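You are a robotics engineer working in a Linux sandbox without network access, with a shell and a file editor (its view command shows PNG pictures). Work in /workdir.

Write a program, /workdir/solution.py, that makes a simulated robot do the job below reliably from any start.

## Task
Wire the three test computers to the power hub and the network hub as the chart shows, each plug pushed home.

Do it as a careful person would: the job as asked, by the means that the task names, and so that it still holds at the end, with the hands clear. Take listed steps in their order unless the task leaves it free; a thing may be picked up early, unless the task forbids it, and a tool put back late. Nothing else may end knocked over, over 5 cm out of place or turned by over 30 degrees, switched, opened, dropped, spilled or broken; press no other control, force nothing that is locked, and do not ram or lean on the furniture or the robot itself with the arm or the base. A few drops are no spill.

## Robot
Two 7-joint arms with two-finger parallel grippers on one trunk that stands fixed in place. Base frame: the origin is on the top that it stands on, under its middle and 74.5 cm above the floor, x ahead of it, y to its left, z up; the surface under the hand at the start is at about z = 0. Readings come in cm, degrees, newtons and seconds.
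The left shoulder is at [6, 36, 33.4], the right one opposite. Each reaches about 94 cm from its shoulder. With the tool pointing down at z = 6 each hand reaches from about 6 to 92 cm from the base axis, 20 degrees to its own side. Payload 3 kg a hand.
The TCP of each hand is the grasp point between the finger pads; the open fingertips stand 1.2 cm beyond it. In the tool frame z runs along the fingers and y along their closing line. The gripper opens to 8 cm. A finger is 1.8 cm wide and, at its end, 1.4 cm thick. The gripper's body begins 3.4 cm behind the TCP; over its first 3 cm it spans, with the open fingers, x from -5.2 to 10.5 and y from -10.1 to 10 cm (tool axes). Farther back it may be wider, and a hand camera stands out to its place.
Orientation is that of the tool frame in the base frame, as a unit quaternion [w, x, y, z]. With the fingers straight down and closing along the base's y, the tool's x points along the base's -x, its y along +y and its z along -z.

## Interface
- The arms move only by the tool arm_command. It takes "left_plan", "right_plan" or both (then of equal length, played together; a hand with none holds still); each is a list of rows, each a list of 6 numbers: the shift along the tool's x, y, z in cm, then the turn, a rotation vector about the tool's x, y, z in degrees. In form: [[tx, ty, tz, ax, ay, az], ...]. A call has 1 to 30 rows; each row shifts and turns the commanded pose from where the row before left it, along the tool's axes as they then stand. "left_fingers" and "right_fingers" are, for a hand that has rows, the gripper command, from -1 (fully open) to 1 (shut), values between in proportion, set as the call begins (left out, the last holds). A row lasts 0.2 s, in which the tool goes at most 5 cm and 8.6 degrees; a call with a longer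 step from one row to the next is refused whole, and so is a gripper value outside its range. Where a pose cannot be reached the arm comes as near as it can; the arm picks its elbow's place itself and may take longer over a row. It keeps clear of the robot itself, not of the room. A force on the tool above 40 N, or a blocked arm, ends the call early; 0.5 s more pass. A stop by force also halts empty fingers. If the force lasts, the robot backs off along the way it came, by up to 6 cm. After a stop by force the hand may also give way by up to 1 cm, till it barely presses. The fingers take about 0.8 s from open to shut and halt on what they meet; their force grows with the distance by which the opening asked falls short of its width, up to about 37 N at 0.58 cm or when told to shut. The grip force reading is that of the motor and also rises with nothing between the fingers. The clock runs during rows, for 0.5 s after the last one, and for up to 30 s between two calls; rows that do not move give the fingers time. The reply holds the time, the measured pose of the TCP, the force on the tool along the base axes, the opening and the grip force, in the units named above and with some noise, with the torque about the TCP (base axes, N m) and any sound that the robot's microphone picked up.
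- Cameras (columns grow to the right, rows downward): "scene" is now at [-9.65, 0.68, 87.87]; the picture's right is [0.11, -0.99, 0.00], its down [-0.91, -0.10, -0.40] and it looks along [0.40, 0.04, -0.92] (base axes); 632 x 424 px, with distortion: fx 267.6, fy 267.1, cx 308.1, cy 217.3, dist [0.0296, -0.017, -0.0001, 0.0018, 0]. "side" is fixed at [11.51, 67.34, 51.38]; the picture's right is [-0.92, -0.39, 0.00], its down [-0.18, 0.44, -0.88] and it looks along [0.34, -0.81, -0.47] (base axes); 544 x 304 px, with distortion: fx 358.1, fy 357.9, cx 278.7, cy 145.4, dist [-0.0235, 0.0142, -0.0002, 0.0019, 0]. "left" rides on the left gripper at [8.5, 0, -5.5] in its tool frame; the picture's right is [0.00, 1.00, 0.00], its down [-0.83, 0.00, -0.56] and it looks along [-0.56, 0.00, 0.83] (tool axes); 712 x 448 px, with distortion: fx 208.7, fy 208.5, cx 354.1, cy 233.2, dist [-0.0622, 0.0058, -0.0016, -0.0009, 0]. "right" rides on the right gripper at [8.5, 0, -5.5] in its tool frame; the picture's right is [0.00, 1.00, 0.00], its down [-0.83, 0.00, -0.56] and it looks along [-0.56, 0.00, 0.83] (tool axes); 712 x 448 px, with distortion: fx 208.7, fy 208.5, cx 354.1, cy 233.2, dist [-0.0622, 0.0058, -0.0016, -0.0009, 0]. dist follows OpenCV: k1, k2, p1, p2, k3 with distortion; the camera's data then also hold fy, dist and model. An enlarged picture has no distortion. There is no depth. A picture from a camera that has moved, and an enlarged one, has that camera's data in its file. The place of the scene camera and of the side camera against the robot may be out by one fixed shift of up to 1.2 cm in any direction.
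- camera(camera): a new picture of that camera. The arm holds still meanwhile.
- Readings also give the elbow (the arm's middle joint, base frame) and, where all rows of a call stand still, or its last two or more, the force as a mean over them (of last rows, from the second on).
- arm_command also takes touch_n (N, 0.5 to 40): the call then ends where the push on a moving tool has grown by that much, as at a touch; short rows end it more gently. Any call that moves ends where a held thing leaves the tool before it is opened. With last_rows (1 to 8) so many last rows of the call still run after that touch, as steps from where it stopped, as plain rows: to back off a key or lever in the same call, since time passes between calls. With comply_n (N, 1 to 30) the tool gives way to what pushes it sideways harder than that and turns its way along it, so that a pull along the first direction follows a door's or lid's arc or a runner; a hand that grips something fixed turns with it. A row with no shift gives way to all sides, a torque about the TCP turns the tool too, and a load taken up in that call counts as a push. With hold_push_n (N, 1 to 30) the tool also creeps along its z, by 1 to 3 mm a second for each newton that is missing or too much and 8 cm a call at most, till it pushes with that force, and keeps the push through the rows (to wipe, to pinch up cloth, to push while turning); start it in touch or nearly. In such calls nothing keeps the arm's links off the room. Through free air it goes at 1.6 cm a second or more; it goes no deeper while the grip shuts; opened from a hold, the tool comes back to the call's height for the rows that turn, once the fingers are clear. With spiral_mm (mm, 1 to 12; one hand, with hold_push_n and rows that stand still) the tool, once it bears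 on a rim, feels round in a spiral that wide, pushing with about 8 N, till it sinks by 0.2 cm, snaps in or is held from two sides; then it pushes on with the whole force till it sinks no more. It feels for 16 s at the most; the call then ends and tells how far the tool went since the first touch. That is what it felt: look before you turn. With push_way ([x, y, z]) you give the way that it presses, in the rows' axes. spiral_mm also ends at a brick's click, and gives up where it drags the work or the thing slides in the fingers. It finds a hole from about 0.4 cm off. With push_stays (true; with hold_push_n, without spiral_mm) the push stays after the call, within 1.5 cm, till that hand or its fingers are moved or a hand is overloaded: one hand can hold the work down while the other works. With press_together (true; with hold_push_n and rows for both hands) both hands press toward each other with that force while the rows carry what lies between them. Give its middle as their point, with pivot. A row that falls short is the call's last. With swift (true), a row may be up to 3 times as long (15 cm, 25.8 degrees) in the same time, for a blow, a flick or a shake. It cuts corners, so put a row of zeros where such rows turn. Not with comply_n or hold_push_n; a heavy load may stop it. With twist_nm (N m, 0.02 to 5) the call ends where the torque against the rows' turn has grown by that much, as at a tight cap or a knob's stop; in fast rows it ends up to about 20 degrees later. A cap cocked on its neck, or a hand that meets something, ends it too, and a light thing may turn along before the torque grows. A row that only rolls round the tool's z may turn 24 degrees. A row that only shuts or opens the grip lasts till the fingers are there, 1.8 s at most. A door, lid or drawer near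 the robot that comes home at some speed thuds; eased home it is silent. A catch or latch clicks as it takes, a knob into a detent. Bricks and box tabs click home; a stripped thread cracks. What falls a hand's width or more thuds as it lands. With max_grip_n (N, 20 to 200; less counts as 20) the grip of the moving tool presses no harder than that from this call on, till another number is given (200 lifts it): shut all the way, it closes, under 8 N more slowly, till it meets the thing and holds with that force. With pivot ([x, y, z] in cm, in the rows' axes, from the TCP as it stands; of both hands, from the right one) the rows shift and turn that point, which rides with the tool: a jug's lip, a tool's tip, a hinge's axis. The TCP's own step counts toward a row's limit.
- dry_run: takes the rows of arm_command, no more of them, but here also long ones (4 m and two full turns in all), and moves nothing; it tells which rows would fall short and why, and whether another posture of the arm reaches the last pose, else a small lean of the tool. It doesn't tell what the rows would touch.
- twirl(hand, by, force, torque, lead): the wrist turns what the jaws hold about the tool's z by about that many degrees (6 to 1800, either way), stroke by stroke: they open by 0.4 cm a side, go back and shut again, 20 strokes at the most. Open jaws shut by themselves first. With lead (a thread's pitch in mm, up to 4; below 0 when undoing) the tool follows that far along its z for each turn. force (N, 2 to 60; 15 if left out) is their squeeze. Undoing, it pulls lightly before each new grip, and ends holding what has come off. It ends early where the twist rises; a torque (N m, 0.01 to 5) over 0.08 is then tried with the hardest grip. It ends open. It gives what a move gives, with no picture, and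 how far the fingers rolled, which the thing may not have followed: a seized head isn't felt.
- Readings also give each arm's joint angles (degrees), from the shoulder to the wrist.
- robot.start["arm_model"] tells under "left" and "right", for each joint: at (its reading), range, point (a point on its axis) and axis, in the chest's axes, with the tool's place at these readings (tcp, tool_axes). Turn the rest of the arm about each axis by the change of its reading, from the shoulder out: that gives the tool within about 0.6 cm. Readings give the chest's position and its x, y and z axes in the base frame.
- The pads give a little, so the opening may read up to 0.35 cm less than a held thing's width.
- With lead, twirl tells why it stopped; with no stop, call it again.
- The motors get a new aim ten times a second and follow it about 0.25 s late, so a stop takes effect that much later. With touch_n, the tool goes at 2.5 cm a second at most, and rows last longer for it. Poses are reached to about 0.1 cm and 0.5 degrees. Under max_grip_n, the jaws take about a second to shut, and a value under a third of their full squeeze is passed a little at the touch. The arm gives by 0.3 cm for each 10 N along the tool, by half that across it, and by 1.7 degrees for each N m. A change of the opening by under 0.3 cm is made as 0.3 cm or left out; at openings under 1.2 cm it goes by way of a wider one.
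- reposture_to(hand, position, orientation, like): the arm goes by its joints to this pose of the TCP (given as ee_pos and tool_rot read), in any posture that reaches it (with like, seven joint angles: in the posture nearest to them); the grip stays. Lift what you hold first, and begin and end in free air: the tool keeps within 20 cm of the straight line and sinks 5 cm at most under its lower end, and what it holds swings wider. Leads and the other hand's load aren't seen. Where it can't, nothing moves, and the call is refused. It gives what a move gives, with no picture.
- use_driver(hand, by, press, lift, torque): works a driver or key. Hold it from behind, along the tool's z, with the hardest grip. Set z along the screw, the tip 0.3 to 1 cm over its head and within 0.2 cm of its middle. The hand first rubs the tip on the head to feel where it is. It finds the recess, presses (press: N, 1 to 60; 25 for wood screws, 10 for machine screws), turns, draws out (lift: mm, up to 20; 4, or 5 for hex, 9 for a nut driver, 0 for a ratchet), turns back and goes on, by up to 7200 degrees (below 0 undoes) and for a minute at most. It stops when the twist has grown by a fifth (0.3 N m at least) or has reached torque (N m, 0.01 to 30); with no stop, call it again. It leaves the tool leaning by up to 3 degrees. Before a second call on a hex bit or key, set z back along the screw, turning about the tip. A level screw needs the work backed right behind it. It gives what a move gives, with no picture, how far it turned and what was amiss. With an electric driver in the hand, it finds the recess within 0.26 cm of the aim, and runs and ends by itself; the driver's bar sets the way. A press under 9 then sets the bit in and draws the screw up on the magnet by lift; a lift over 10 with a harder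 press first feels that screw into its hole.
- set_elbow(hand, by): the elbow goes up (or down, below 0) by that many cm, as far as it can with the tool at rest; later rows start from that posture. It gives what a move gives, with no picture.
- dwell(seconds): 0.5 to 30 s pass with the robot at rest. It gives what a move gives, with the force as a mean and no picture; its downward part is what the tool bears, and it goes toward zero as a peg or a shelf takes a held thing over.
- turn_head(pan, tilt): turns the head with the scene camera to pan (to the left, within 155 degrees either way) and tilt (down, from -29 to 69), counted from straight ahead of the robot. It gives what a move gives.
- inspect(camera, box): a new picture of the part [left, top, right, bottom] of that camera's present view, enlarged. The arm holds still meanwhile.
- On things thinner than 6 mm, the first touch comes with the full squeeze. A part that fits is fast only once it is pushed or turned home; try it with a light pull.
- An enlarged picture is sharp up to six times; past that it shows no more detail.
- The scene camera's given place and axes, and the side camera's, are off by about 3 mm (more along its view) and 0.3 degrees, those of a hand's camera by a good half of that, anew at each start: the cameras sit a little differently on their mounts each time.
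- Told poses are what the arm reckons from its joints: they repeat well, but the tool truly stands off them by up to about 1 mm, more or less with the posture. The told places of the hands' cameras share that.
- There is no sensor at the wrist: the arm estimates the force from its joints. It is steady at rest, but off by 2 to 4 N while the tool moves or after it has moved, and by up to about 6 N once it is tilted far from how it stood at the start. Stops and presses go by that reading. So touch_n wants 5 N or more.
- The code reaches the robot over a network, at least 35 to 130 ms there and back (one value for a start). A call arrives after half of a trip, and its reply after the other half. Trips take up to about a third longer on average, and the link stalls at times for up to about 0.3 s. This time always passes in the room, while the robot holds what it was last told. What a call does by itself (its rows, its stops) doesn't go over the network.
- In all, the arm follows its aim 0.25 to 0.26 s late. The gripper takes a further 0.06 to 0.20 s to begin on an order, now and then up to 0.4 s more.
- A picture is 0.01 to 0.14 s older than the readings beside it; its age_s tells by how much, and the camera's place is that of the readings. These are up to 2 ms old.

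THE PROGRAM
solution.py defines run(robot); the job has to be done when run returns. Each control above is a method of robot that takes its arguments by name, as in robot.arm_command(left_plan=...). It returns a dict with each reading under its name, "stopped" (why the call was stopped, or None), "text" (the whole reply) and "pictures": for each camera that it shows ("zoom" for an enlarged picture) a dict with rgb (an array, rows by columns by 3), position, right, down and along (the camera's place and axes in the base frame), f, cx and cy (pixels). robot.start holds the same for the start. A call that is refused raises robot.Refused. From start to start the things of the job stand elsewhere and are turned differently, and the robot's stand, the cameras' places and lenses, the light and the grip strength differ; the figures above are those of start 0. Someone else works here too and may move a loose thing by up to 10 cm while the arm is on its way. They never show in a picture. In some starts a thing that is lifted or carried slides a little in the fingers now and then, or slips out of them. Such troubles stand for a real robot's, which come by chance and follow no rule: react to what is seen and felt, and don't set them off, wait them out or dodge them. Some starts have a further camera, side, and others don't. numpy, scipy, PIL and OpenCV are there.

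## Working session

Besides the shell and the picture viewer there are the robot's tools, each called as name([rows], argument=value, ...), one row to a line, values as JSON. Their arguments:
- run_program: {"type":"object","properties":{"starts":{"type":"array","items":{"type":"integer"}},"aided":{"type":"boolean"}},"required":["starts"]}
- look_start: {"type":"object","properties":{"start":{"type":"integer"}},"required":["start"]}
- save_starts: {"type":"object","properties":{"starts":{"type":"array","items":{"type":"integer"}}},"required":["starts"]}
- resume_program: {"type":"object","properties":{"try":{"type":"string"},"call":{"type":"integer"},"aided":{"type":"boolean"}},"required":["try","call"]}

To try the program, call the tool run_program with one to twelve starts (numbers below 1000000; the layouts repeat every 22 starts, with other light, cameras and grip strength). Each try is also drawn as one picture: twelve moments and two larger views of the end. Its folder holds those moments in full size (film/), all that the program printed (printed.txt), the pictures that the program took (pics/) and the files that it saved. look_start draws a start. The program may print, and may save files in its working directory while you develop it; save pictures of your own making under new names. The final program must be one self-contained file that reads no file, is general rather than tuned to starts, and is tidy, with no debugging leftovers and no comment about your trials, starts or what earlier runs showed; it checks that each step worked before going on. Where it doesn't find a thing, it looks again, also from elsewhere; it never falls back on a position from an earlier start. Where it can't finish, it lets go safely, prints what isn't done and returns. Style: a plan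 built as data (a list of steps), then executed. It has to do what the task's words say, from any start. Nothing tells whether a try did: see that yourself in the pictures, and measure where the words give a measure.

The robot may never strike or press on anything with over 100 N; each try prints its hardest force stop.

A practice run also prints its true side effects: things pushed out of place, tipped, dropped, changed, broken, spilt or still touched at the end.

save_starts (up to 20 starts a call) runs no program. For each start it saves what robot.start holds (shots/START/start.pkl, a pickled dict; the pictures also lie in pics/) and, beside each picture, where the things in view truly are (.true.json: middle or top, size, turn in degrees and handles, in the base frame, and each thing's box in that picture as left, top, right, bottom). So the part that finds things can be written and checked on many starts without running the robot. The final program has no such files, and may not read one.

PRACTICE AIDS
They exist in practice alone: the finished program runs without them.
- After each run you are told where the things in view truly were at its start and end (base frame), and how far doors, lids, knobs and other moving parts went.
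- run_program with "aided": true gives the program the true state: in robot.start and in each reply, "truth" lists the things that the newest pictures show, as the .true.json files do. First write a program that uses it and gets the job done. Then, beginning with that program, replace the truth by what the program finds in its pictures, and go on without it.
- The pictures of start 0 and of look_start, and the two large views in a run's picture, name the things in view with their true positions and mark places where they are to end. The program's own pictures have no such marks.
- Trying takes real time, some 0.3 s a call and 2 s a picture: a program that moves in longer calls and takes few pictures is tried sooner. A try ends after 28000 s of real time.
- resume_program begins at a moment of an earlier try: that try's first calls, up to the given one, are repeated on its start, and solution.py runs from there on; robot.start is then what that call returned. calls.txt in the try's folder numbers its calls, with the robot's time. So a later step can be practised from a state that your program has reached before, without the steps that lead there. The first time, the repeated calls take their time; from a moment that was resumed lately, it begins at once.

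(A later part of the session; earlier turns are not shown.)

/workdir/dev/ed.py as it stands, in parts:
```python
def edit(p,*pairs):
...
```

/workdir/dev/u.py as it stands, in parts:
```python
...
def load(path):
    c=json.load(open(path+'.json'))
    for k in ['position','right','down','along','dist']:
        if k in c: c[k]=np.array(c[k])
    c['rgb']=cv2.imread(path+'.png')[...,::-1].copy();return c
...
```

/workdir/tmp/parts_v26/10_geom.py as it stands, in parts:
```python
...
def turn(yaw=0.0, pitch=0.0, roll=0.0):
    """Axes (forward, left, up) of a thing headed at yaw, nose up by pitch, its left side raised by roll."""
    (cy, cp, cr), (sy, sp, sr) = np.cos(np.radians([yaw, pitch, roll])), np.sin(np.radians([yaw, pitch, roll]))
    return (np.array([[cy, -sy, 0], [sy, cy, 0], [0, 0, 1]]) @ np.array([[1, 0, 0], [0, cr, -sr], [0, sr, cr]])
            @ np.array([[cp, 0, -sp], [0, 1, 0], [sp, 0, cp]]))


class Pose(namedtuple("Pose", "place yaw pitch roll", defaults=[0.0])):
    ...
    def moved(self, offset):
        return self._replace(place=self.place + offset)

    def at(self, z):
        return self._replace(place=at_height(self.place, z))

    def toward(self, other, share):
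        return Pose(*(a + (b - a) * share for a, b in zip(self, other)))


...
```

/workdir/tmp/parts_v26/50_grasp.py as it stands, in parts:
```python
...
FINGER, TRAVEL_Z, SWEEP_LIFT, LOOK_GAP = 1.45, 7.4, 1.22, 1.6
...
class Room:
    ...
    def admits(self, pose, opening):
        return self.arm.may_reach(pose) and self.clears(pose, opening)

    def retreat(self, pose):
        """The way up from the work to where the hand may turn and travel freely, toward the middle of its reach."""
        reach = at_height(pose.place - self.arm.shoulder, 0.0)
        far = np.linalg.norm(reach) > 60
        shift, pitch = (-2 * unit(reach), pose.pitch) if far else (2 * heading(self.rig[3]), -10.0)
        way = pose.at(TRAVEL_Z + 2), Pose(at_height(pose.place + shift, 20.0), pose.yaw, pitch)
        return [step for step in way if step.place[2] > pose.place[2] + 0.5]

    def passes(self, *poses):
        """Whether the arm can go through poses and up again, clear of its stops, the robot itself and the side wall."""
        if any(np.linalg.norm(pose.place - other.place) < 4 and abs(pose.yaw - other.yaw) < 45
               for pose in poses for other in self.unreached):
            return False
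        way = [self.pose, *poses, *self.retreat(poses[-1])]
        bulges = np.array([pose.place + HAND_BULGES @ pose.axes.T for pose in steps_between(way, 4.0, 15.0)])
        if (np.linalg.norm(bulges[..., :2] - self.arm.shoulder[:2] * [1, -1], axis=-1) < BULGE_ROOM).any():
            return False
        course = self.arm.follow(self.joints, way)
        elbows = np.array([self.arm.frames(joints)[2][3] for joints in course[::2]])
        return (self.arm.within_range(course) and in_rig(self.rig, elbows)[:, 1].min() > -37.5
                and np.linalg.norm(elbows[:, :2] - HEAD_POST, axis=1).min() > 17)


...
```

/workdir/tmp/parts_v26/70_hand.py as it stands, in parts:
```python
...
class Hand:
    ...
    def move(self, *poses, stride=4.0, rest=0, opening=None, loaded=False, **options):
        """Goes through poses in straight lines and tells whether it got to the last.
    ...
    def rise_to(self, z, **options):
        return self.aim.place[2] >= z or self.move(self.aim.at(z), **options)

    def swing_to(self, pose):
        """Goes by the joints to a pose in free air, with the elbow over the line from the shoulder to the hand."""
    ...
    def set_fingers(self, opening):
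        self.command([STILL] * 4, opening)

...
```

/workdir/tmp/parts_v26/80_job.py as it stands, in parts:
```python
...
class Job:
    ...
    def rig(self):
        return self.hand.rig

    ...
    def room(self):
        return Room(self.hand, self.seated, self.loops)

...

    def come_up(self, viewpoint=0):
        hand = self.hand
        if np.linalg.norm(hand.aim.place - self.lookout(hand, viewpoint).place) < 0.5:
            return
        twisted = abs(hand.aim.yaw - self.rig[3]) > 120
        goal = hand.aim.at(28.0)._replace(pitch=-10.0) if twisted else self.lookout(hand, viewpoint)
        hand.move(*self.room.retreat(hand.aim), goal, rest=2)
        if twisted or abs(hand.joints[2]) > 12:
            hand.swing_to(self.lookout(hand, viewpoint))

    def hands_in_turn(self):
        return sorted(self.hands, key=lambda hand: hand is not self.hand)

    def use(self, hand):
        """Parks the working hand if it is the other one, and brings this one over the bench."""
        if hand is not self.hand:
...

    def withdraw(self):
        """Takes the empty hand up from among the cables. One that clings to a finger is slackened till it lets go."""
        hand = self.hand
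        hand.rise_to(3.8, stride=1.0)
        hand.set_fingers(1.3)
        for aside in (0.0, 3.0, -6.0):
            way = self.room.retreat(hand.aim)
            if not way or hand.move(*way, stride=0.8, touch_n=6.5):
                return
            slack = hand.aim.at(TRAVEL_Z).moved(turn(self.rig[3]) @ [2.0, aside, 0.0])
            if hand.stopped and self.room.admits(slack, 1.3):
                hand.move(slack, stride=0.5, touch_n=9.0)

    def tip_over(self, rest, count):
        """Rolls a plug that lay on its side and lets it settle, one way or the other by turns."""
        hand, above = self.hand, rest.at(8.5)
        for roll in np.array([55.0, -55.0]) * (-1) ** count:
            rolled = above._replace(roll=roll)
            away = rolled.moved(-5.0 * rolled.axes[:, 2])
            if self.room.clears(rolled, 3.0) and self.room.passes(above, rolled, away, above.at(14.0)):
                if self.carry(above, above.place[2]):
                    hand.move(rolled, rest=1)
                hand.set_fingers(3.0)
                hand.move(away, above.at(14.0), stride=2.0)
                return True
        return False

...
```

View /workdir/tmp/a.png

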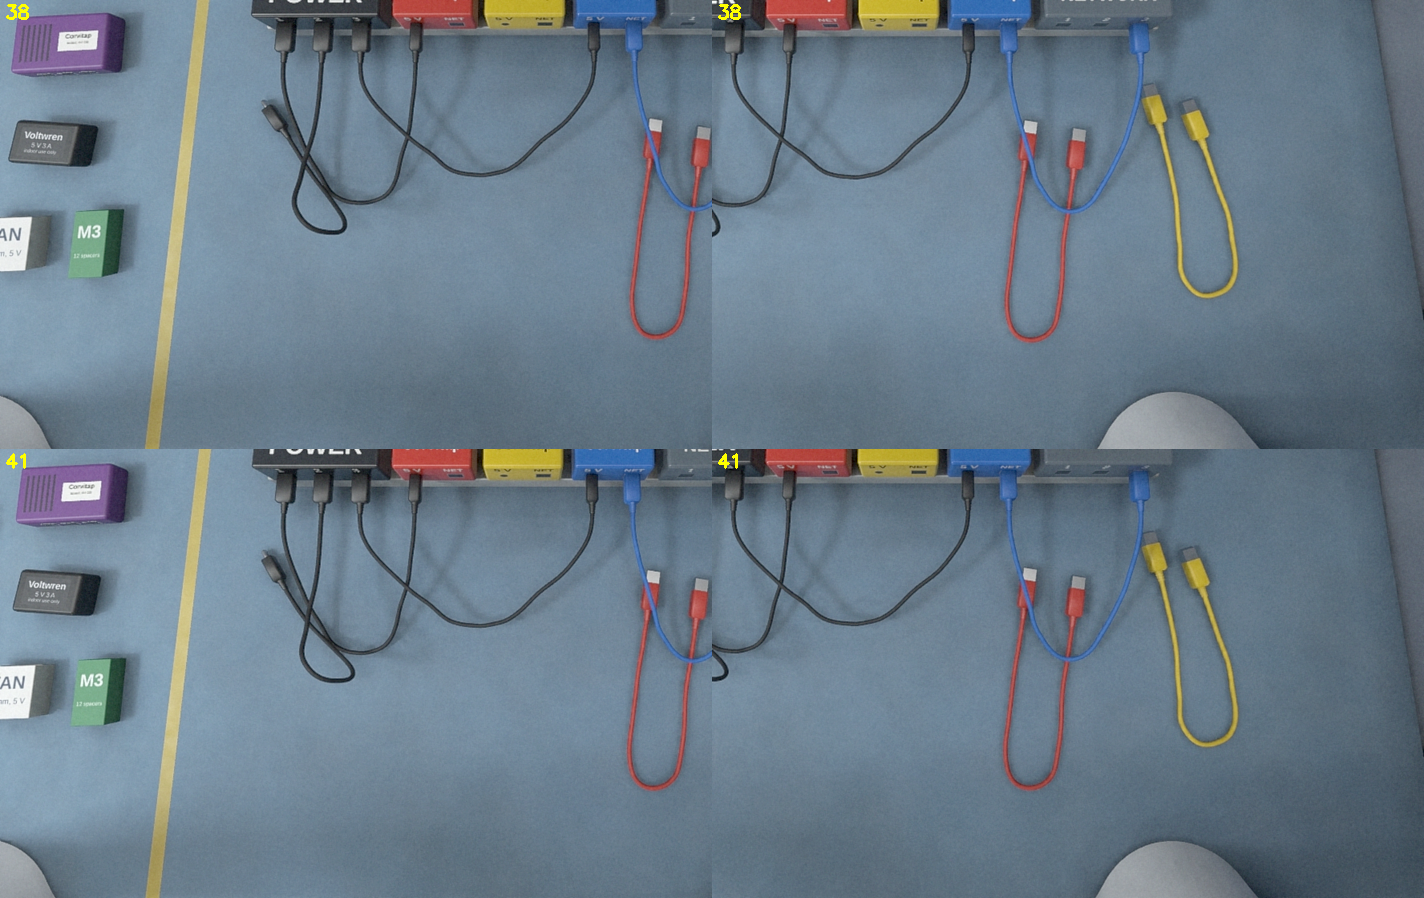

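```bash
cd /workdir; for d in runs/*; do if [ -f $d/log.txt ] && grep -q "elbow\|blocked" $d/log.txt; then echo "== $d $(grep -m1 'calibrate right' $d/log.txt | cut -c1-90)"; grep "elbow\|blocked" $d/log.txt | cut -c1-140 | sort | uniq | head -5; fi; done | head -90
```

```text
== runs/012_start0 
      elbow (10.40 -46.01 64.21)
      elbow (8.80 -43.31 65.10)
      stop#111 the arm was blocked (forearm on something outside); the comm [ 33.3  -13.76  18.89]
      stop#468 the arm was blocked (forearm on something outside); the comm [21.57 -6.43 22.72]
== runs/013_start0 
      elbow (10.99 -43.20 64.90)
      elbow (19.89 -46.00 61.22)
      elbow (20.00 -46.01 61.21)
      elbow (35.31 -43.90 45.40)
      elbow (35.79 -43.99 44.21)
== runs/013_start2 
      elbow (12.50 -45.21 64.12)
      elbow (12.60 -45.19 64.01)
      elbow (12.71 -45.18 64.00)
      elbow (26.40 -43.18 57.90)
      elbow (9.10 -42.99 65.21)
== runs/013_start4 
      elbow (10.19 -45.51 64.42)
      elbow (11.68 -45.80 64.01)
      elbow (11.99 -46.11 63.89)
      elbow (17.00 -50.49 60.50)
      elbow (17.20 -50.49 60.41)
== runs/013_start6 
      elbow (10.68 -44.20 64.69)
      elbow (12.89 -44.50 64.22)
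      elbow (13.21 -44.52 64.09)
      stop#383 the arm was blocked (forearm on something outside); the comm [ 33.88 -12.12  17.93]
      stop#384 the arm was blocked (forearm on something outside); the comm [ 33.85 -12.14  18.16]
== runs/014_start0 
      elbow (11.70 -43.31 64.72)
      stop#43 the arm was blocked (forearm on something outside); the comm [ 35.79 -13.11  21.13]
== runs/015_start6   #10 calibrate right -> True [45.38 -7.    4.18  0.  ] [-0.04 -0.1   0.18]
      stop#12 the arm was blocked; the commanded pose is now the measured  [ 42.31 -24.08  57.87]
      stop#546 the arm was blocked (forearm on something outside); the comm [ 41.49 -22.02  54.83]
== runs/021_start23   #9 calibrate right -> True [ 45.45 -12.     4.17  -0.02] [ 0.34  0.01 -0.23]
      elbow (10.31 -44.18 64.70)
== runs/027_start31   #9 calibrate right -> True [ 45.44 -12.     4.15  -0.02] [-0.02 -0.12 -0.12]
      elbow (11.28 -45.38 64.20)
      elbow (11.41 -45.71 64.09)
== runs/027_start34   #9 calibrate right -> True [ 45.47 -31.96   4.15   0.06] [-0.06  0.02  0.04]
      elbow (1.10 -49.09 62.89)
== runs/028_start38   #9 calibrate right -> True [ 45.5  -22.02   4.13  -0.1 ] [0.05 0.09 0.07]
      elbow (4.51 -46.19 64.39)
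      elbow (4.99 -46.80 64.19)
== runs/030_start53   #9 calibrate right -> True [ 45.4  -11.98   4.14   0.03] [0.05 0.05 0.15]
      elbow (10.40 -44.11 64.70)
== runs/030_start56   #9 calibrate right -> True [ 45.44 -32.01   4.13   0.08] [-0.24 -0.03  0.05]
      elbow (20.51 -44.09 61.50)
== runs/035_start106   #9 calibrate right -> True [ 40.49 -17.08   4.21  -0.18] [ 0.14 -0.03 -0.27]
      elbow (21.80 -44.11 60.80)
== runs/040_start172   #9 calibrate right -> True [ 40.5  -17.01   4.19   0.03] [ 0.07  0.11 -0.09]
      elbow (3.09 -45.72 64.41)
== runs/041_start194   #9 calibrate right -> True [ 40.5  -17.     4.15   0.04] [-0.01  0.06  0.19]
      elbow (2.00 -44.82 64.60)
== runs/042_start216   #9 calibrate right -> True [ 40.39 -16.99   4.15  -0.01] [0.   0.13 0.21]
      elbow (-4.29 -44.49 63.20)
== runs/044_start113   #9 calibrate right -> True [40.42 -6.99  4.16  0.03] [0.06 0.06 0.09]
      elbow (12.49 -44.30 64.30)
      stop#394 the arm was blocked (forearm on something outside); the comm [32.38 -5.6  34.48]
```

```bash
cd /workdir; for d in runs/042* runs/044*; do s=${d##*start}; echo "$s L$((s%22)) $(grep -m1 'calibrate right' $d/log.txt | cut -c1-80)"; done; python - <<'E'
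import json,glob
for i in (3,0,1,5):
    t=json.load(open(glob.glob(f'/workdir/shots/{i}/pics/*scene.true.json')[0]))
    t=t if isinstance(t,list) else t.get('things',t)
    print(i,[(x['name'],[round(v,1) for v in x.get('centre',x.get('top',[]))]) for x in t if 'plug' not in x['name'] and 'lead' not in x['name']])
E
```

```text
103 L15   #9 calibrate right -> True [40.43 -6.97  4.2   0.04] [-0.2  -0.09  0.23]
108 L20   #9 calibrate right -> True [40.49 -7.03  4.19  0.03] [-0.   -0.13  0.29]
109 L21   #9 calibrate right -> True [40.44 -6.93  4.15  0.03] [-0.16 -0.06  0.41]
111 L1   #9 calibrate right -> True [ 45.42 -12.01   4.13  -0.  ] [ 0.05 -0.    0.11]
115 L5   #9 calibrate right -> True [40.43 -7.02  4.17  0.02] [ 0.05 -0.12 -0.05]
122 L12   #9 calibrate right -> True [ 45.43 -31.98   4.15   0.06] [ 0.28  0.07 -0.  ]
216 L18   #9 calibrate right -> True [ 40.39 -16.99   4.15  -0.01] [0.   0.13 0.21]
99 L11   #9 calibrate right -> True [40.39 -6.96  4.16  0.03] [ 0.46  0.15 -0.24]
110 L0   #9 calibrate right -> True [40.49 -6.99  4.1  -0.19] [0.04 0.24 0.03]
112 L2   #9 calibrate right -> True [40.37 -7.01  4.1   0.  ] [ 0.09 -0.03  0.14]
113 L3   #9 calibrate right -> True [40.42 -6.99  4.16  0.03] [0.06 0.06 0.09]
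114 L4   #9 calibrate right -> True [ 45.44 -11.93   4.19   0.11] [ 0.05 -0.06 -0.05]
116 L6   #9 calibrate right -> True [45.47 -7.05  4.17 -0.11] [0.23 0.12 0.06]
117 L7   #9 calibrate right -> True [ 45.47 -12.06   4.07   0.02] [ 0.13 -0.17 -0.04]
118 L8   #9 calibrate right -> True [40.47 -6.9   4.18  0.02] [-0.06 -0.1   0.33]
119 L9   #9 calibrate right -> True [ 45.41 -12.     4.18   0.03] [ 0.13 -0.12  0.36]
120 L10   #9 calibrate right -> True [40.41 -7.03  4.16 -0.04] [ 0.15 -0.07 -0.14]
123 L13   #9 calibrate right -> True [ 45.45 -11.99   4.16  -0.01] [ 0.12 -0.11 -0.12]
130 L20   #9 calibrate right -> True [40.39 -7.    4.16  0.05] [-0.15  0.04  0.16]
133 L1   #9 calibrate right -> True [ 45.45 -12.02   4.14   0.  ] [0.12 0.02 0.01]
3 []
0 []
1 []
5 []
```

```bash
cd /workdir; grep -n "#11[0-9] \|#12[0-9] \|#13[0-2] " runs/044_start133/log.txt | cut -c1-220; sed -n 112,130p runs/044_start133/calls.txt; cat > solution.py <<'E'
def run(robot):
    print({k: robot.start[k] for k in ("right_ee_pos", "right_grip_width", "right_wrist_force")})
    robot.camera(camera="right")
    robot.camera(camera="scene")
    try:
        robot.camera(camera="side")
    except robot.Refused:
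        pass
E
```

```text
58:  #113 look_closely -> (B15 <black flat [34.7 12.1] y49 s0.96 w1.60>)
59:  #113 choose_grasp B15 R -> G([27.7  5.8  1.4] y48 p4 r0 o2.0 b9.3 c6.5) in[-0.9  0.8]
60:  #113 chosen <black flat [34.7 12.1] y49 s0.96 w1.60> G([27.7  5.8  1.4] y48 p4 r0 o2.0 b9.3 c6.5) in[-0.9  0.8] POWER 1 right
61:  #115 still_there B16 -> True
62:  #121 pick_up -> True (0.37) -0.07
63:      stop#124 touch [26.89  4.05  1.66]
64:  #128 put_down P([26.9  4.   1.4] y-0 p4 r0) 4.00 ->
65:      heard#129 pop, thud [ 36.75 -13.    36.42]
112 223.6 s arm_command
113 223.6 s inspect
114 226.8 s arm_command
115 226.8 s inspect
116 228.2 s arm_command
117 230.8 s arm_command
118 232.0 s arm_command
119 233.6 s arm_command
120 235.1 s arm_command
121 236.7 s arm_command
122 238.1 s arm_command
123 240.2 s arm_command
124 241.4 s arm_command
125 242.9 s arm_command
126 244.1 s arm_command
127 245.7 s arm_command
128 252.8 s arm_command
129 255.2 s arm_command
130 257.8 s arm_command
```

resume_program(try="044_start133", call=128)

```text
start 133: the program ran to its end; ended at 253 s after 3 calls; force stops 0; side effects: rig lead power1 is still touched; picture: runs/045_start133/film.png
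truly, at the start (base frame, cm): power lead middle [23.4, 7.6, 0.4]; flat power plug middle [32.0, 14.2, 0.5], turned -65.0 degrees; round power plug middle [32.3, 9.6, 0.6], turned -58.0 degrees; power lead middle [31.2, 8.5, 0.8]; flat power plug middle [40.9, 8.4, 0.5], turned -99.0 degrees; round power plug middle [40.1, 3.8, 0.6], turned -99.0 degrees; power lead middle [26.5, -0.3, 0.5]; flat power plug middle [36.3, -2.9, 0.5], turned -117.0 degrees; round power plug middle [34.0, -6.8, 0.6], turned -120.0 degrees; red patch lead middle [30.6, -29.6, 0.3]; red patch plug middle [40.2, -25.7, 0.6], turned -81.0 degrees; red patch plug middle [41.0, -30.2, 0.6], turned -81.0 degrees; yellow patch lead middle [23.5, -38.0, 0.3]; yellow patch plug middle [33.4, -35.4, 0.6], turned -88.0 degrees; yellow patch plug middle [33.6, -40.0, 0.6], turned -88.0 degrees; blue patch lead middle [29.0, -11.4, 0.3]
truly, at the end (base frame, cm): power lead middle [22.6, 7.2, 0.4]; flat power plug middle [31.9, 14.1, 0.5], turned -63.0 degrees; round power plug middle [32.0, 4.0, 0.6], turned -91.0 degrees; power lead middle [32.8, 1.1, 13.2]; flat power plug middle [32.8, 6.0, 11.3], turned -87.0 degrees; round power plug middle [44.1, -2.2, 4.4], turned -90.0 degrees; power lead middle [26.5, -0.2, 0.4]; flat power plug middle [36.3, -3.0, 0.5], turned -116.0 degrees; round power plug middle [34.0, -6.9, 0.6], turned -119.0 degrees; red patch lead middle [26.3, -28.8, 0.3]; red patch plug middle [35.4, -25.4, 0.6], turned -89.0 degrees; red patch plug middle [37.2, -30.3, 0.6], turned -87.0 degrees; yellow patch lead middle [23.5, -38.0, 0.3]; yellow patch plug middle [33.4, -35.4, 0.6], turned -88.0 degrees; yellow patch plug middle [33.6, -40.0, 0.6], turned -88.0 degrees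; blue patch lead middle [26.2, -10.8, 0.3]
{'right_ee_pos': [28.87, 4.02, 19.94], 'right_grip_width': 1.21, 'right_wrist_force': [2.6, 0.3, -4.9]}
```

```bash
cd /workdir; ls runs/045_start133/pics; python - <<'E'
import cv2,glob,numpy as np
fs=sorted(glob.glob('/workdir/runs/045_start133/pics/*.png'))[-3:]
ims=[cv2.imread(f) for f in fs];print(fs,[i.shape for i in ims])
ims=[cv2.resize(i,(900,int(900*i.shape[0]/i.shape[1]))) for i in ims]
h=max(i.shape[0] for i in ims)
ims=[np.pad(i,((0,h-i.shape[0]),(0,0),(0,0))) for i in ims]
while len(ims)<4: ims.append(np.zeros_like(ims[0]))
cv2.imwrite('/workdir/tmp/a.png',np.vstack([np.hstack(ims[:2]),np.hstack(ims[2:])]))
E
```

```text
157_right.json
157_right.png
158_scene.json
158_scene.png
159_side.json
159_side.png
['/workdir/runs/045_start133/pics/157_right.png', '/workdir/runs/045_start133/pics/158_scene.png', '/workdir/runs/045_start133/pics/159_side.png'] [(448, 712, 3), (424, 632, 3), (304, 544, 3)]
```

View /workdir/tmp/a.png

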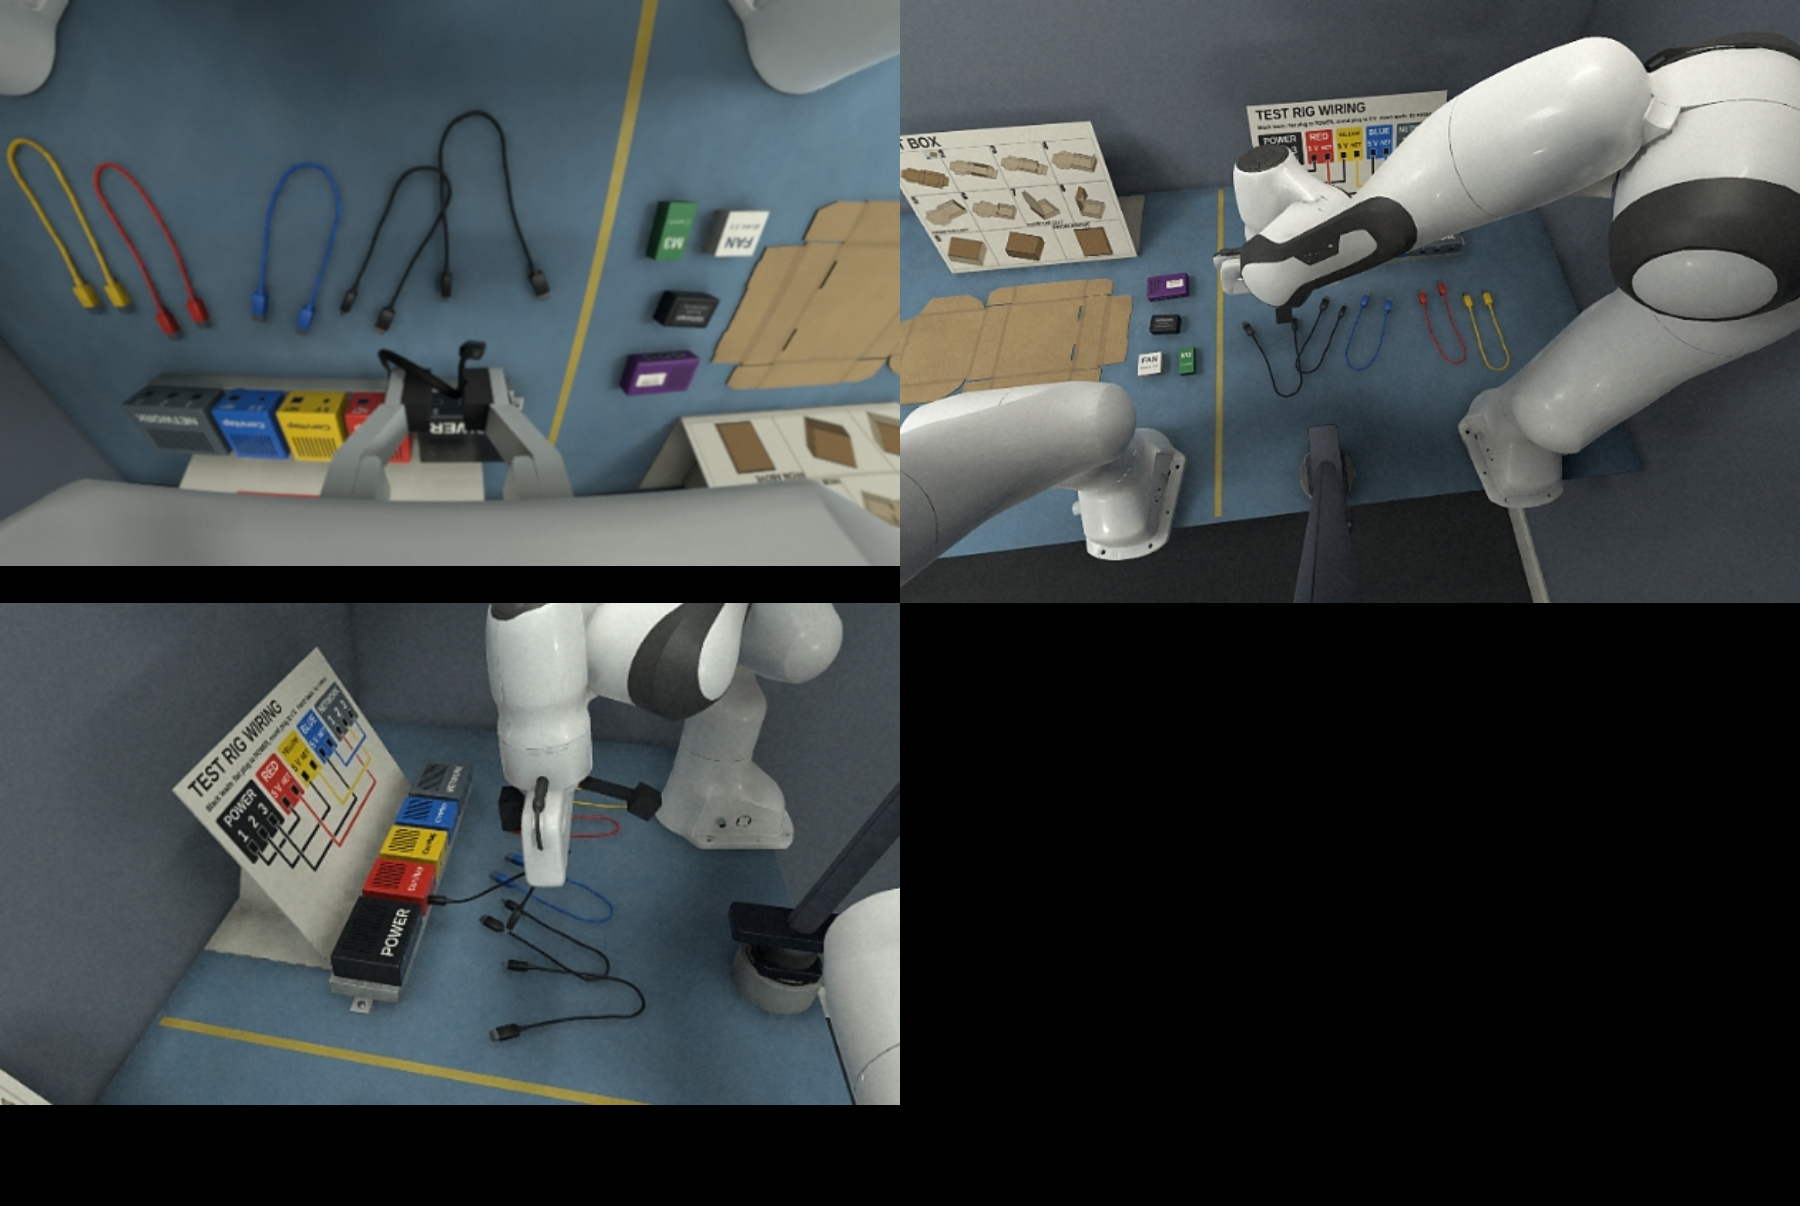

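```bash
cd /workdir; cat dev/parts/10_geom.py | sed -n 1,200p; sed -n 1,75p dev/parts/40_leads.py
```

```text
"""Wires the three test computers to the power hub and the network hub as the chart shows.

Lengths are in cm, angles in degrees and forces in N, in the base frame unless said otherwise.
"""
import functools
import itertools
from collections import Counter, namedtuple

import cv2
import numpy as np
from scipy import ndimage, signal
from scipy.spatial.transform import Rotation

UP = np.array([0.0, 0.0, 1.0])
TOOL_DOWN = np.diag([-1.0, 1.0, -1.0])
CAMERA_PLACE = np.array([8.5, 0.0, -5.5])
CAMERA_AXES = np.array([[0.0, 1.0, 0.0], [-0.8266, 0.0, -0.5628], [-0.5628, 0.0, 0.8266]])


# ------------------------------------------------------------------ geometry

def turn(yaw=0.0, pitch=0.0, roll=0.0):
    """Axes (forward, left, up) of a thing headed at yaw, nose up by pitch, its left side raised by roll."""
    (cy, cp, cr), (sy, sp, sr) = np.cos(np.radians([yaw, pitch, roll])), np.sin(np.radians([yaw, pitch, roll]))
    return (np.array([[cy, -sy, 0], [sy, cy, 0], [0, 0, 1]]) @ np.array([[1, 0, 0], [0, cr, -sr], [0, sr, cr]])
            @ np.array([[cp, 0, -sp], [0, 1, 0], [sp, 0, cp]]))


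class Pose(namedtuple("Pose", "place yaw pitch roll", defaults=[0.0])):
    """A tool that points down with its camera behind; pitch swings the fingers forward, roll to the left."""

    @property
    def axes(self):
        return turn(*self[1:]) @ TOOL_DOWN

    def moved(self, offset):
        return self._replace(place=self.place + offset)

    def at(self, z):
        return self._replace(place=at_height(self.place, z))

    def toward(self, other, share):
        return Pose(*(a + (b - a) * share for a, b in zip(self, other)))


def heading(yaw):
    return np.array([np.cos(np.radians(yaw)), np.sin(np.radians(yaw)), 0.0])


def yaw_of(vector):
    return float(np.degrees(np.arctan2(vector[1], vector[0])))


def wrap(angle):
    return (angle + 180.0) % 360.0 - 180.0


def unit(vectors):
    return vectors / (np.linalg.norm(vectors, axis=-1, keepdims=True) + 1e-12)


def at_height(point, z):
    return np.array([point[0], point[1], z])


def block(xs, ys, zs):
    return np.array(list(itertools.product(xs, ys, zs)), float)


def smoothstep(value, low, high):
    return np.clip((value - low) / (high - low), 0.0, 1.0)


# ------------------------------------------------------------------ pictures

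def sample(image, uv):
    """Values of an image at an array of pixel positions."""
    flat = np.asarray(uv, np.float32).reshape(-1, 2)
    padded = np.zeros((-(-len(flat) // 1024) * 1024, 2), np.float32)
    padded[:len(flat)] = flat
    values = cv2.remap(image, padded.reshape(-1, 1024, 2), None, cv2.INTER_LINEAR,
                       borderMode=cv2.BORDER_REPLICATE)
    values = values.reshape(len(padded), *image.shape[2:])[:len(flat)]
    return values.reshape(*np.shape(uv)[:-1], *image.shape[2:])


class View:
    """A picture with the place and the lens of its camera; of a hand camera, also with the tool's pose."""

    def __init__(self, picture, shift=(0.0, 0.0, 0.0)):
        self.rgb = np.asarray(picture["rgb"], np.float32)
        self.axes = np.array([picture["right"], picture["down"], picture["along"]], float)
        self.tool = self.axes.T @ CAMERA_AXES
        self.tcp = np.asarray(picture["position"], float) - self.tool @ CAMERA_PLACE
        self.eye = np.asarray(picture["position"], float) + self.tool @ shift
        self.focal = np.array([picture["f"], picture.get("fy", picture["f"])], float)
        self.centre = np.array([picture["cx"], picture["cy"]], float)
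        self.dist = np.asarray(picture.get("dist", np.zeros(5)), float)
        self.size = np.array(self.rgb.shape[1::-1])

    def project(self, points):
        local = (np.asarray(points, float) - self.eye) @ self.axes.T
        xy = local[..., :2] / np.maximum(local[..., 2:], 1e-3)
        if self.dist.any():
            k1, k2, p1, p2, k3 = self.dist
            x, y = xy[..., 0], xy[..., 1]
            r2 = np.minimum(x * x + y * y, 9.0)
            radial = 1 + r2 * (k1 + r2 * (k2 + r2 * k3))
            xy = np.stack([x * radial + 2 * p1 * x * y + p2 * (r2 + 2 * x * x),
                           y * radial + p1 * (r2 + 2 * y * y) + 2 * p2 * x * y], -1)
        return xy * self.focal + self.centre

    def holds(self, uv, margin=0):
        return ((uv >= margin) & (uv <= self.size - 1 - margin)).all(-1)

    def pixels_per_cm(self, point):
        return self.focal[0] / ((np.asarray(point) - self.eye) @ self.axes[2])

    def grey(self, blur=0.8):
        return cv2.GaussianBlur(self.rgb.mean(-1), (0, 0), blur)


def find_steps(image, uv, normals, reach):
    """Where along each normal the image rises most steeply: (offset in pixels, steepness)."""
    steps = np.arange(-np.ceil(reach) - 1, np.ceil(reach) + 1.25, 0.5)
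    tangents = normals[:, ::-1] * [1, -1]
    lines = uv[:, None] + steps[:, None] * normals[:, None]
    profile = sum(sample(image, lines + k * tangents[:, None]) for k in (-1.5, 0.0, 1.5)) / 3
    slope = profile[:, 2:] - profile[:, :-2]
    nearness = 1 - 0.4 * (steps[2:-2] / (reach + 1)) ** 2
    best = 1 + np.argmax(slope[:, 1:-1] * nearness, 1)
    before, peak, after = (slope[np.arange(len(uv)), best + k] for k in (-1, 0, 1))
    fine = np.clip(0.5 * (before - after) / np.minimum(before - 2 * peak + after, -1e-6), -1, 1)
    return steps[1:-1][best] + 0.5 * fine, peak


Edges = namedtuple("Edges", "view image points normals")


def fit_edges(outline, place, start, spread, reaches, least):
    """Moves a model until its edges lie on those of the pictures.

    outline(params) lists Edges: points in the model's own frame, and picture normals along which
    the image rises there. place(params, points) puts such points into the base frame. spread is
    how far each parameter may be from start, reaches are the search widths (cm) round by round,
    and least is the faintest step that counts. Returns the parameters and the share of the edge
    points that were found where the model has them.
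    """
    params, share = np.array(start, float), 0.0
    for reach in reaches:
        found, total = [], 0
        for view, image, points, normals in outline(params):
            placed = place(params, points)
            uv = view.project(placed)
            inside = view.holds(uv, 3)
            if not inside.any():
                continue
            scale = view.pixels_per_cm(placed.mean(0))
            offset, steep = find_steps(image, uv[inside], normals[inside], max(reach * scale, 2.0))
            keep = steep > least
            normals = normals[inside][keep]
            found.append((view, points[inside][keep], normals, uv[inside][keep] + offset[keep, None] * normals, scale))
            total += inside.sum()
        if sum(len(item[1]) for item in found) < 8:
            return params, 0.0

        def misses(values):
            return np.concatenate([((view.project(place(values, points)) - goal) * normals).sum(1) / scale
                                   for view, points, normals, goal, scale in found])

        tolerance = max(reach / 4, 0.012)
        for _ in range(5):
            miss = misses(params)
            nudges = np.diag(np.asarray(spread) * 1e-3)
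            slope = np.stack([(misses(params + nudge) - miss) / 1e-3 for nudge in nudges], 1)
            weight = 1 / (1 + (miss / tolerance) ** 2) ** 2 / (3 * tolerance) ** 2
            step = np.linalg.solve(slope.T @ (slope * weight[:, None]) + np.eye(len(params)),
                                   -slope.T @ (weight * miss) - (params - start) / spread)
            params = params + step * spread
        share = float((np.abs(misses(params)) < 0.03).sum() / total)
    return params, share


def segment(a, b, count):
    """Points spread along a line, with its direction at each."""
    a, b = np.asarray(a, float), np.asarray(b, float)
    return a + np.linspace(0, 1, count)[:, None] * (b - a), np.tile(unit(b - a), (count, 1))


def picture_normals(view, points, tangents, toward):
    """Picture normals of edges in space, each pointing to the side where `toward` leads."""
    uv = view.project(points)
    normals = unit(view.project(points + 0.01 * tangents) - uv)[:, ::-1] * [1, -1]
    return normals * np.sign(((view.project(points + 0.01 * toward) - uv) * normals).sum(1))[:, None]



# ------------------------------------------------------------------ the leads on the bench

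Shape = namedtuple("Shape", "width height tip widest")
SHAPES = {"flat": Shape(1.55, 0.9, 0.9, 1.64),
          "round": Shape(1.08, 1.08, 0.92, 1.38),
          "patch": Shape(1.4, 1.2, 1.3, 1.48)}
BODY, RELIEF, CABLE, CABLE_LENGTH = 2.6, 1.0, 0.39, 32.0
TAIL, FLAT_FROM, TRACED = BODY / 2 + RELIEF, 1.25, 22.0


def grown(image, pixels):
    size = 2 * int(round(pixels)) + 1
    return cv2.dilate(image, cv2.getStructuringElement(cv2.MORPH_ELLIPSE, (size, size)))


def lead_maps(shade, step):
    """How much of each pixel is a lead of each colour, from its colour as a share of the bare bench's.

    A shadow keeps the bench's tint, while black plastic lacks its blue.
    """
    red, green, blue = np.moveaxis(shade, -1, 0)
    warmth = (red - blue) / np.clip(shade.mean(-1), 0.6, 1.0)
    warm = smoothstep(warmth, 0.55, 1.2) * smoothstep(blue, 1.2, 1.0)
    golden = smoothstep((green - blue) / np.maximum(red - blue, 0.1), 0.3, 0.5)
    dark = smoothstep(3 * (red - blue) + 1 - blue, 0.45, 0.85) * smoothstep(blue, 0.95, 0.8)
    return {"red": warm * (1 - golden), "yellow": warm * golden, "blue": smoothstep(-warmth, 0.2, 0.5),
            "black": dark * (1 - grown(warm, 0.2 / step))}


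class Bench:
    """The bench from above, from pictures taken at one place.

    maps tells where each colour of lead lies; likely is half filled in where a lead may be hidden.
    """

    HEIGHT = 0.5

    def __init__(self, views, rig, middle, half, step=0.1):
        self.eye, self.rig, self.step = views[0].eye, rig, step
        self.axes = turn(rig[3])
        self.corner = at_height(middle, self.HEIGHT) + self.axes @ [half[0], half[1], 0.0]
        shape = tuple(int(2 * side / step) for side in half)
        self.rgb, self.seen = np.zeros((*shape, 3), np.float32), np.zeros(shape, bool)
        corners = on_rig(rig, block([-0.8, 12.0], [-RIG_HALF - 0.4, RIG_HALF + 0.4], [-SOCKET_Z, BOX_TOP - SOCKET_Z]))
        outline = cv2.convexHull(np.int32(self.pixels(np.array([self.apparent(corner) for corner in corners]))))
        open_bench = cv2.fillConvexPoly(np.ones(shape, np.uint8), outline, 0) > 0
        for view in views:
            rgb, seen = flatten(view, self.corner, -self.axes[:, 0], -self.axes[:, 1], shape, step)
            seen &= open_bench
            fresh = seen & ~self.seen
            self.rgb[fresh] = (rgb / self.bare_colour(rgb, seen))[fresh]
            self.seen |= seen
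        self.rgb[~self.seen] = 1.0
        self.maps = lead_maps(cv2.GaussianBlur(self.rgb, (0, 0), 0.06 / step), step)
        self.likely = {colour: np.maximum(share, 0.5 * np.maximum(grown(self.others(colour), 0.2 / step), ~self.seen))
                       for colour, share in self.maps.items()}

    def plugs(self):
        return [plug for colour in self.maps for plug in find_plugs(self, colour, 10)]

    def others(self, colour):
        return np.clip(sum(share for name, share in self.maps.items() if name != colour), 0, 1)

    def bare_colour(self, rgb, seen):
        """The colour that the bare bench would have at each pixel."""
        tint = np.log(rgb[..., 2] + 4) - np.log(rgb[..., 0] + 4)
        bare = seen & (np.abs(tint - np.median(tint[seen])) < 0.12)
        colour = np.median(rgb[bare], 0)
        for width, darkest in ((5.0, 0.5), (2.0, 0.8)):
            weight = (bare & (rgb[..., 1] > darkest * colour[..., 1])).astype(np.float32)
            sums = np.dstack([rgb * weight[..., None] + 1e-3 * colour, weight + 1e-3]).astype(np.float32)
            for _ in range(2):
```

```bash
cd /workdir/dev; cat > ../tmp/e.py <<'E'
from ed import edit
edit('parts/80_job.py',
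(('    def come_up(self, viewpoint=0):','    def hands_in_turn(self):'),
'''    def come_up(self, viewpoint=0):
        """Brings the hand to a lookout; the last part by the joints, where a straight way would twist the arm."""
        hand, lookout = self.hand, self.lookout(self.hand, viewpoint)
        if np.linalg.norm(hand.aim.place - lookout.place) < 0.5:
            return
        way, goal = [hand.aim, *self.room.retreat(hand.aim)], lookout
        if abs(hand.aim.yaw - self.rig[3]) > 120:
            goal = hand.aim.at(28.0)._replace(pitch=-10.0)
        elif not self.room.passes(*way[1:], lookout):
            goal = way[-1].toward(lookout, 0.5)
        hand.move(*way[1:], goal, rest=2)
        if goal is not lookout or abs(hand.joints[2]) > 12:
            hand.swing_to(lookout)

'''),
(('    def withdraw(self):','    def tip_over(self, rest, count):'),
'''    def withdraw(self):
        """Takes the empty hand up from among the cables with its fingers close together.

        Above them it opens, to free a cable that is wedged between them; one that still clings is slackened.
        """
        hand = self.hand
        hand.rise_to(3.8, stride=1.0)
        hand.set_fingers(1.3)
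        for aside in (0.0, 3.0, -6.0):
            if (hand.rise_to(TRAVEL_Z + 2, stride=0.8, touch_n=6.5)
                    and hand.move(*self.room.retreat(hand.aim), opening=4.0, stride=0.8, touch_n=6.5)):
                return
            slack = hand.aim.at(TRAVEL_Z).moved(turn(self.rig[3]) @ [2.0, aside, 0.0])
            if hand.stopped and self.room.admits(slack, 1.3):
                hand.move(slack, opening=1.3, stride=0.5, touch_n=9.0)

'''))
edit('parts/50_grasp.py',('[:, 1].min() > -37.5','[:, 1].min() > -35.0'))
E
cat ed.py; PYTHONPATH=. python ../tmp/e.py; diff -r parts ../tmp/parts_v26; sed -i 's/if _S\[.n.\]-n>4: log/if _S["n"]-n>5: log/' harness.py; grep -n "snag" harness.py; ./build.sh
```

```text
def edit(p,*pairs):
    p='/workdir/dev/'+p;s=open(p).read()
    for a,b in pairs:
        if isinstance(a,tuple):
            i=s.find(a[0]);j=s.find(a[1],i) if a[1] else len(s)
            if min(i,j)<0: print('FAILED',p,a);continue
            s=s[:i]+b+s[j:]
        elif s.count(a)!=1: print('FAILED',p,a,s.count(a))
        else: s=s.replace(a,b)
    open(p,'w').write(s)
diff -r parts/50_grasp.py ../tmp/parts_v26/50_grasp.py
68c68
<         return (self.arm.within_range(course) and in_rig(self.rig, elbows)[:, 1].min() > -35.0
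---
>         return (self.arm.within_range(course) and in_rig(self.rig, elbows)[:, 1].min() > -37.5
diff -r parts/80_job.py ../tmp/parts_v26/80_job.py
168,170c168,169
<         """Brings the hand to a lookout; the last part by the joints, where a straight way would twist the arm."""
<         hand, lookout = self.hand, self.lookout(self.hand, viewpoint)
<         if np.linalg.norm(hand.aim.place - lookout.place) < 0.5:
---
>         hand = self.hand
>         if np.linalg.norm(hand.aim.place - self.lookout(hand, viewpoint).place) < 0.5:
172,179c171,175
<         way, goal = [hand.aim, *self.room.retreat(hand.aim)], lookout
<         if abs(hand.aim.yaw - self.rig[3]) > 120:
<             goal = hand.aim.at(28.0)._replace(pitch=-10.0)
<         elif not self.room.passes(*way[1:], lookout):
<             goal = way[-1].toward(lookout, 0.5)
<         hand.move(*way[1:], goal, rest=2)
<         if goal is not lookout or abs(hand.joints[2]) > 12:
<             hand.swing_to(lookout)
---
>         twisted = abs(hand.aim.yaw - self.rig[3]) > 120
>         goal = hand.aim.at(28.0)._replace(pitch=-10.0) if twisted else self.lookout(hand, viewpoint)
>         hand.move(*self.room.retreat(hand.aim), goal, rest=2)
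>         if twisted or abs(hand.joints[2]) > 12:
>             hand.swing_to(self.lookout(hand, viewpoint))
506,509c502
<         """Takes the empty hand up from among the cables with its fingers close together.
< 
<         Above them it opens, to free a cable that is wedged between them; one that still clings is slackened.
<         """
---
>         """Takes the empty hand up from among the cables. One that clings to a finger is slackened till it lets go."""
514,515c507,508
<             if (hand.rise_to(TRAVEL_Z + 2, stride=0.8, touch_n=6.5)
<                     and hand.move(*self.room.retreat(hand.aim), opening=4.0, stride=0.8, touch_n=6.5)):
---
>             way = self.room.retreat(hand.aim)
>             if not way or hand.move(*way, stride=0.8, touch_n=6.5):
519c512
<                 hand.move(slack, opening=1.3, stride=0.5, touch_n=9.0)
---
>                 hand.move(slack, stride=0.5, touch_n=9.0)
83:    if _S["n"]-n>5: log('      snag#%d'%n,_S['n']-n)
2255 solution.py
```

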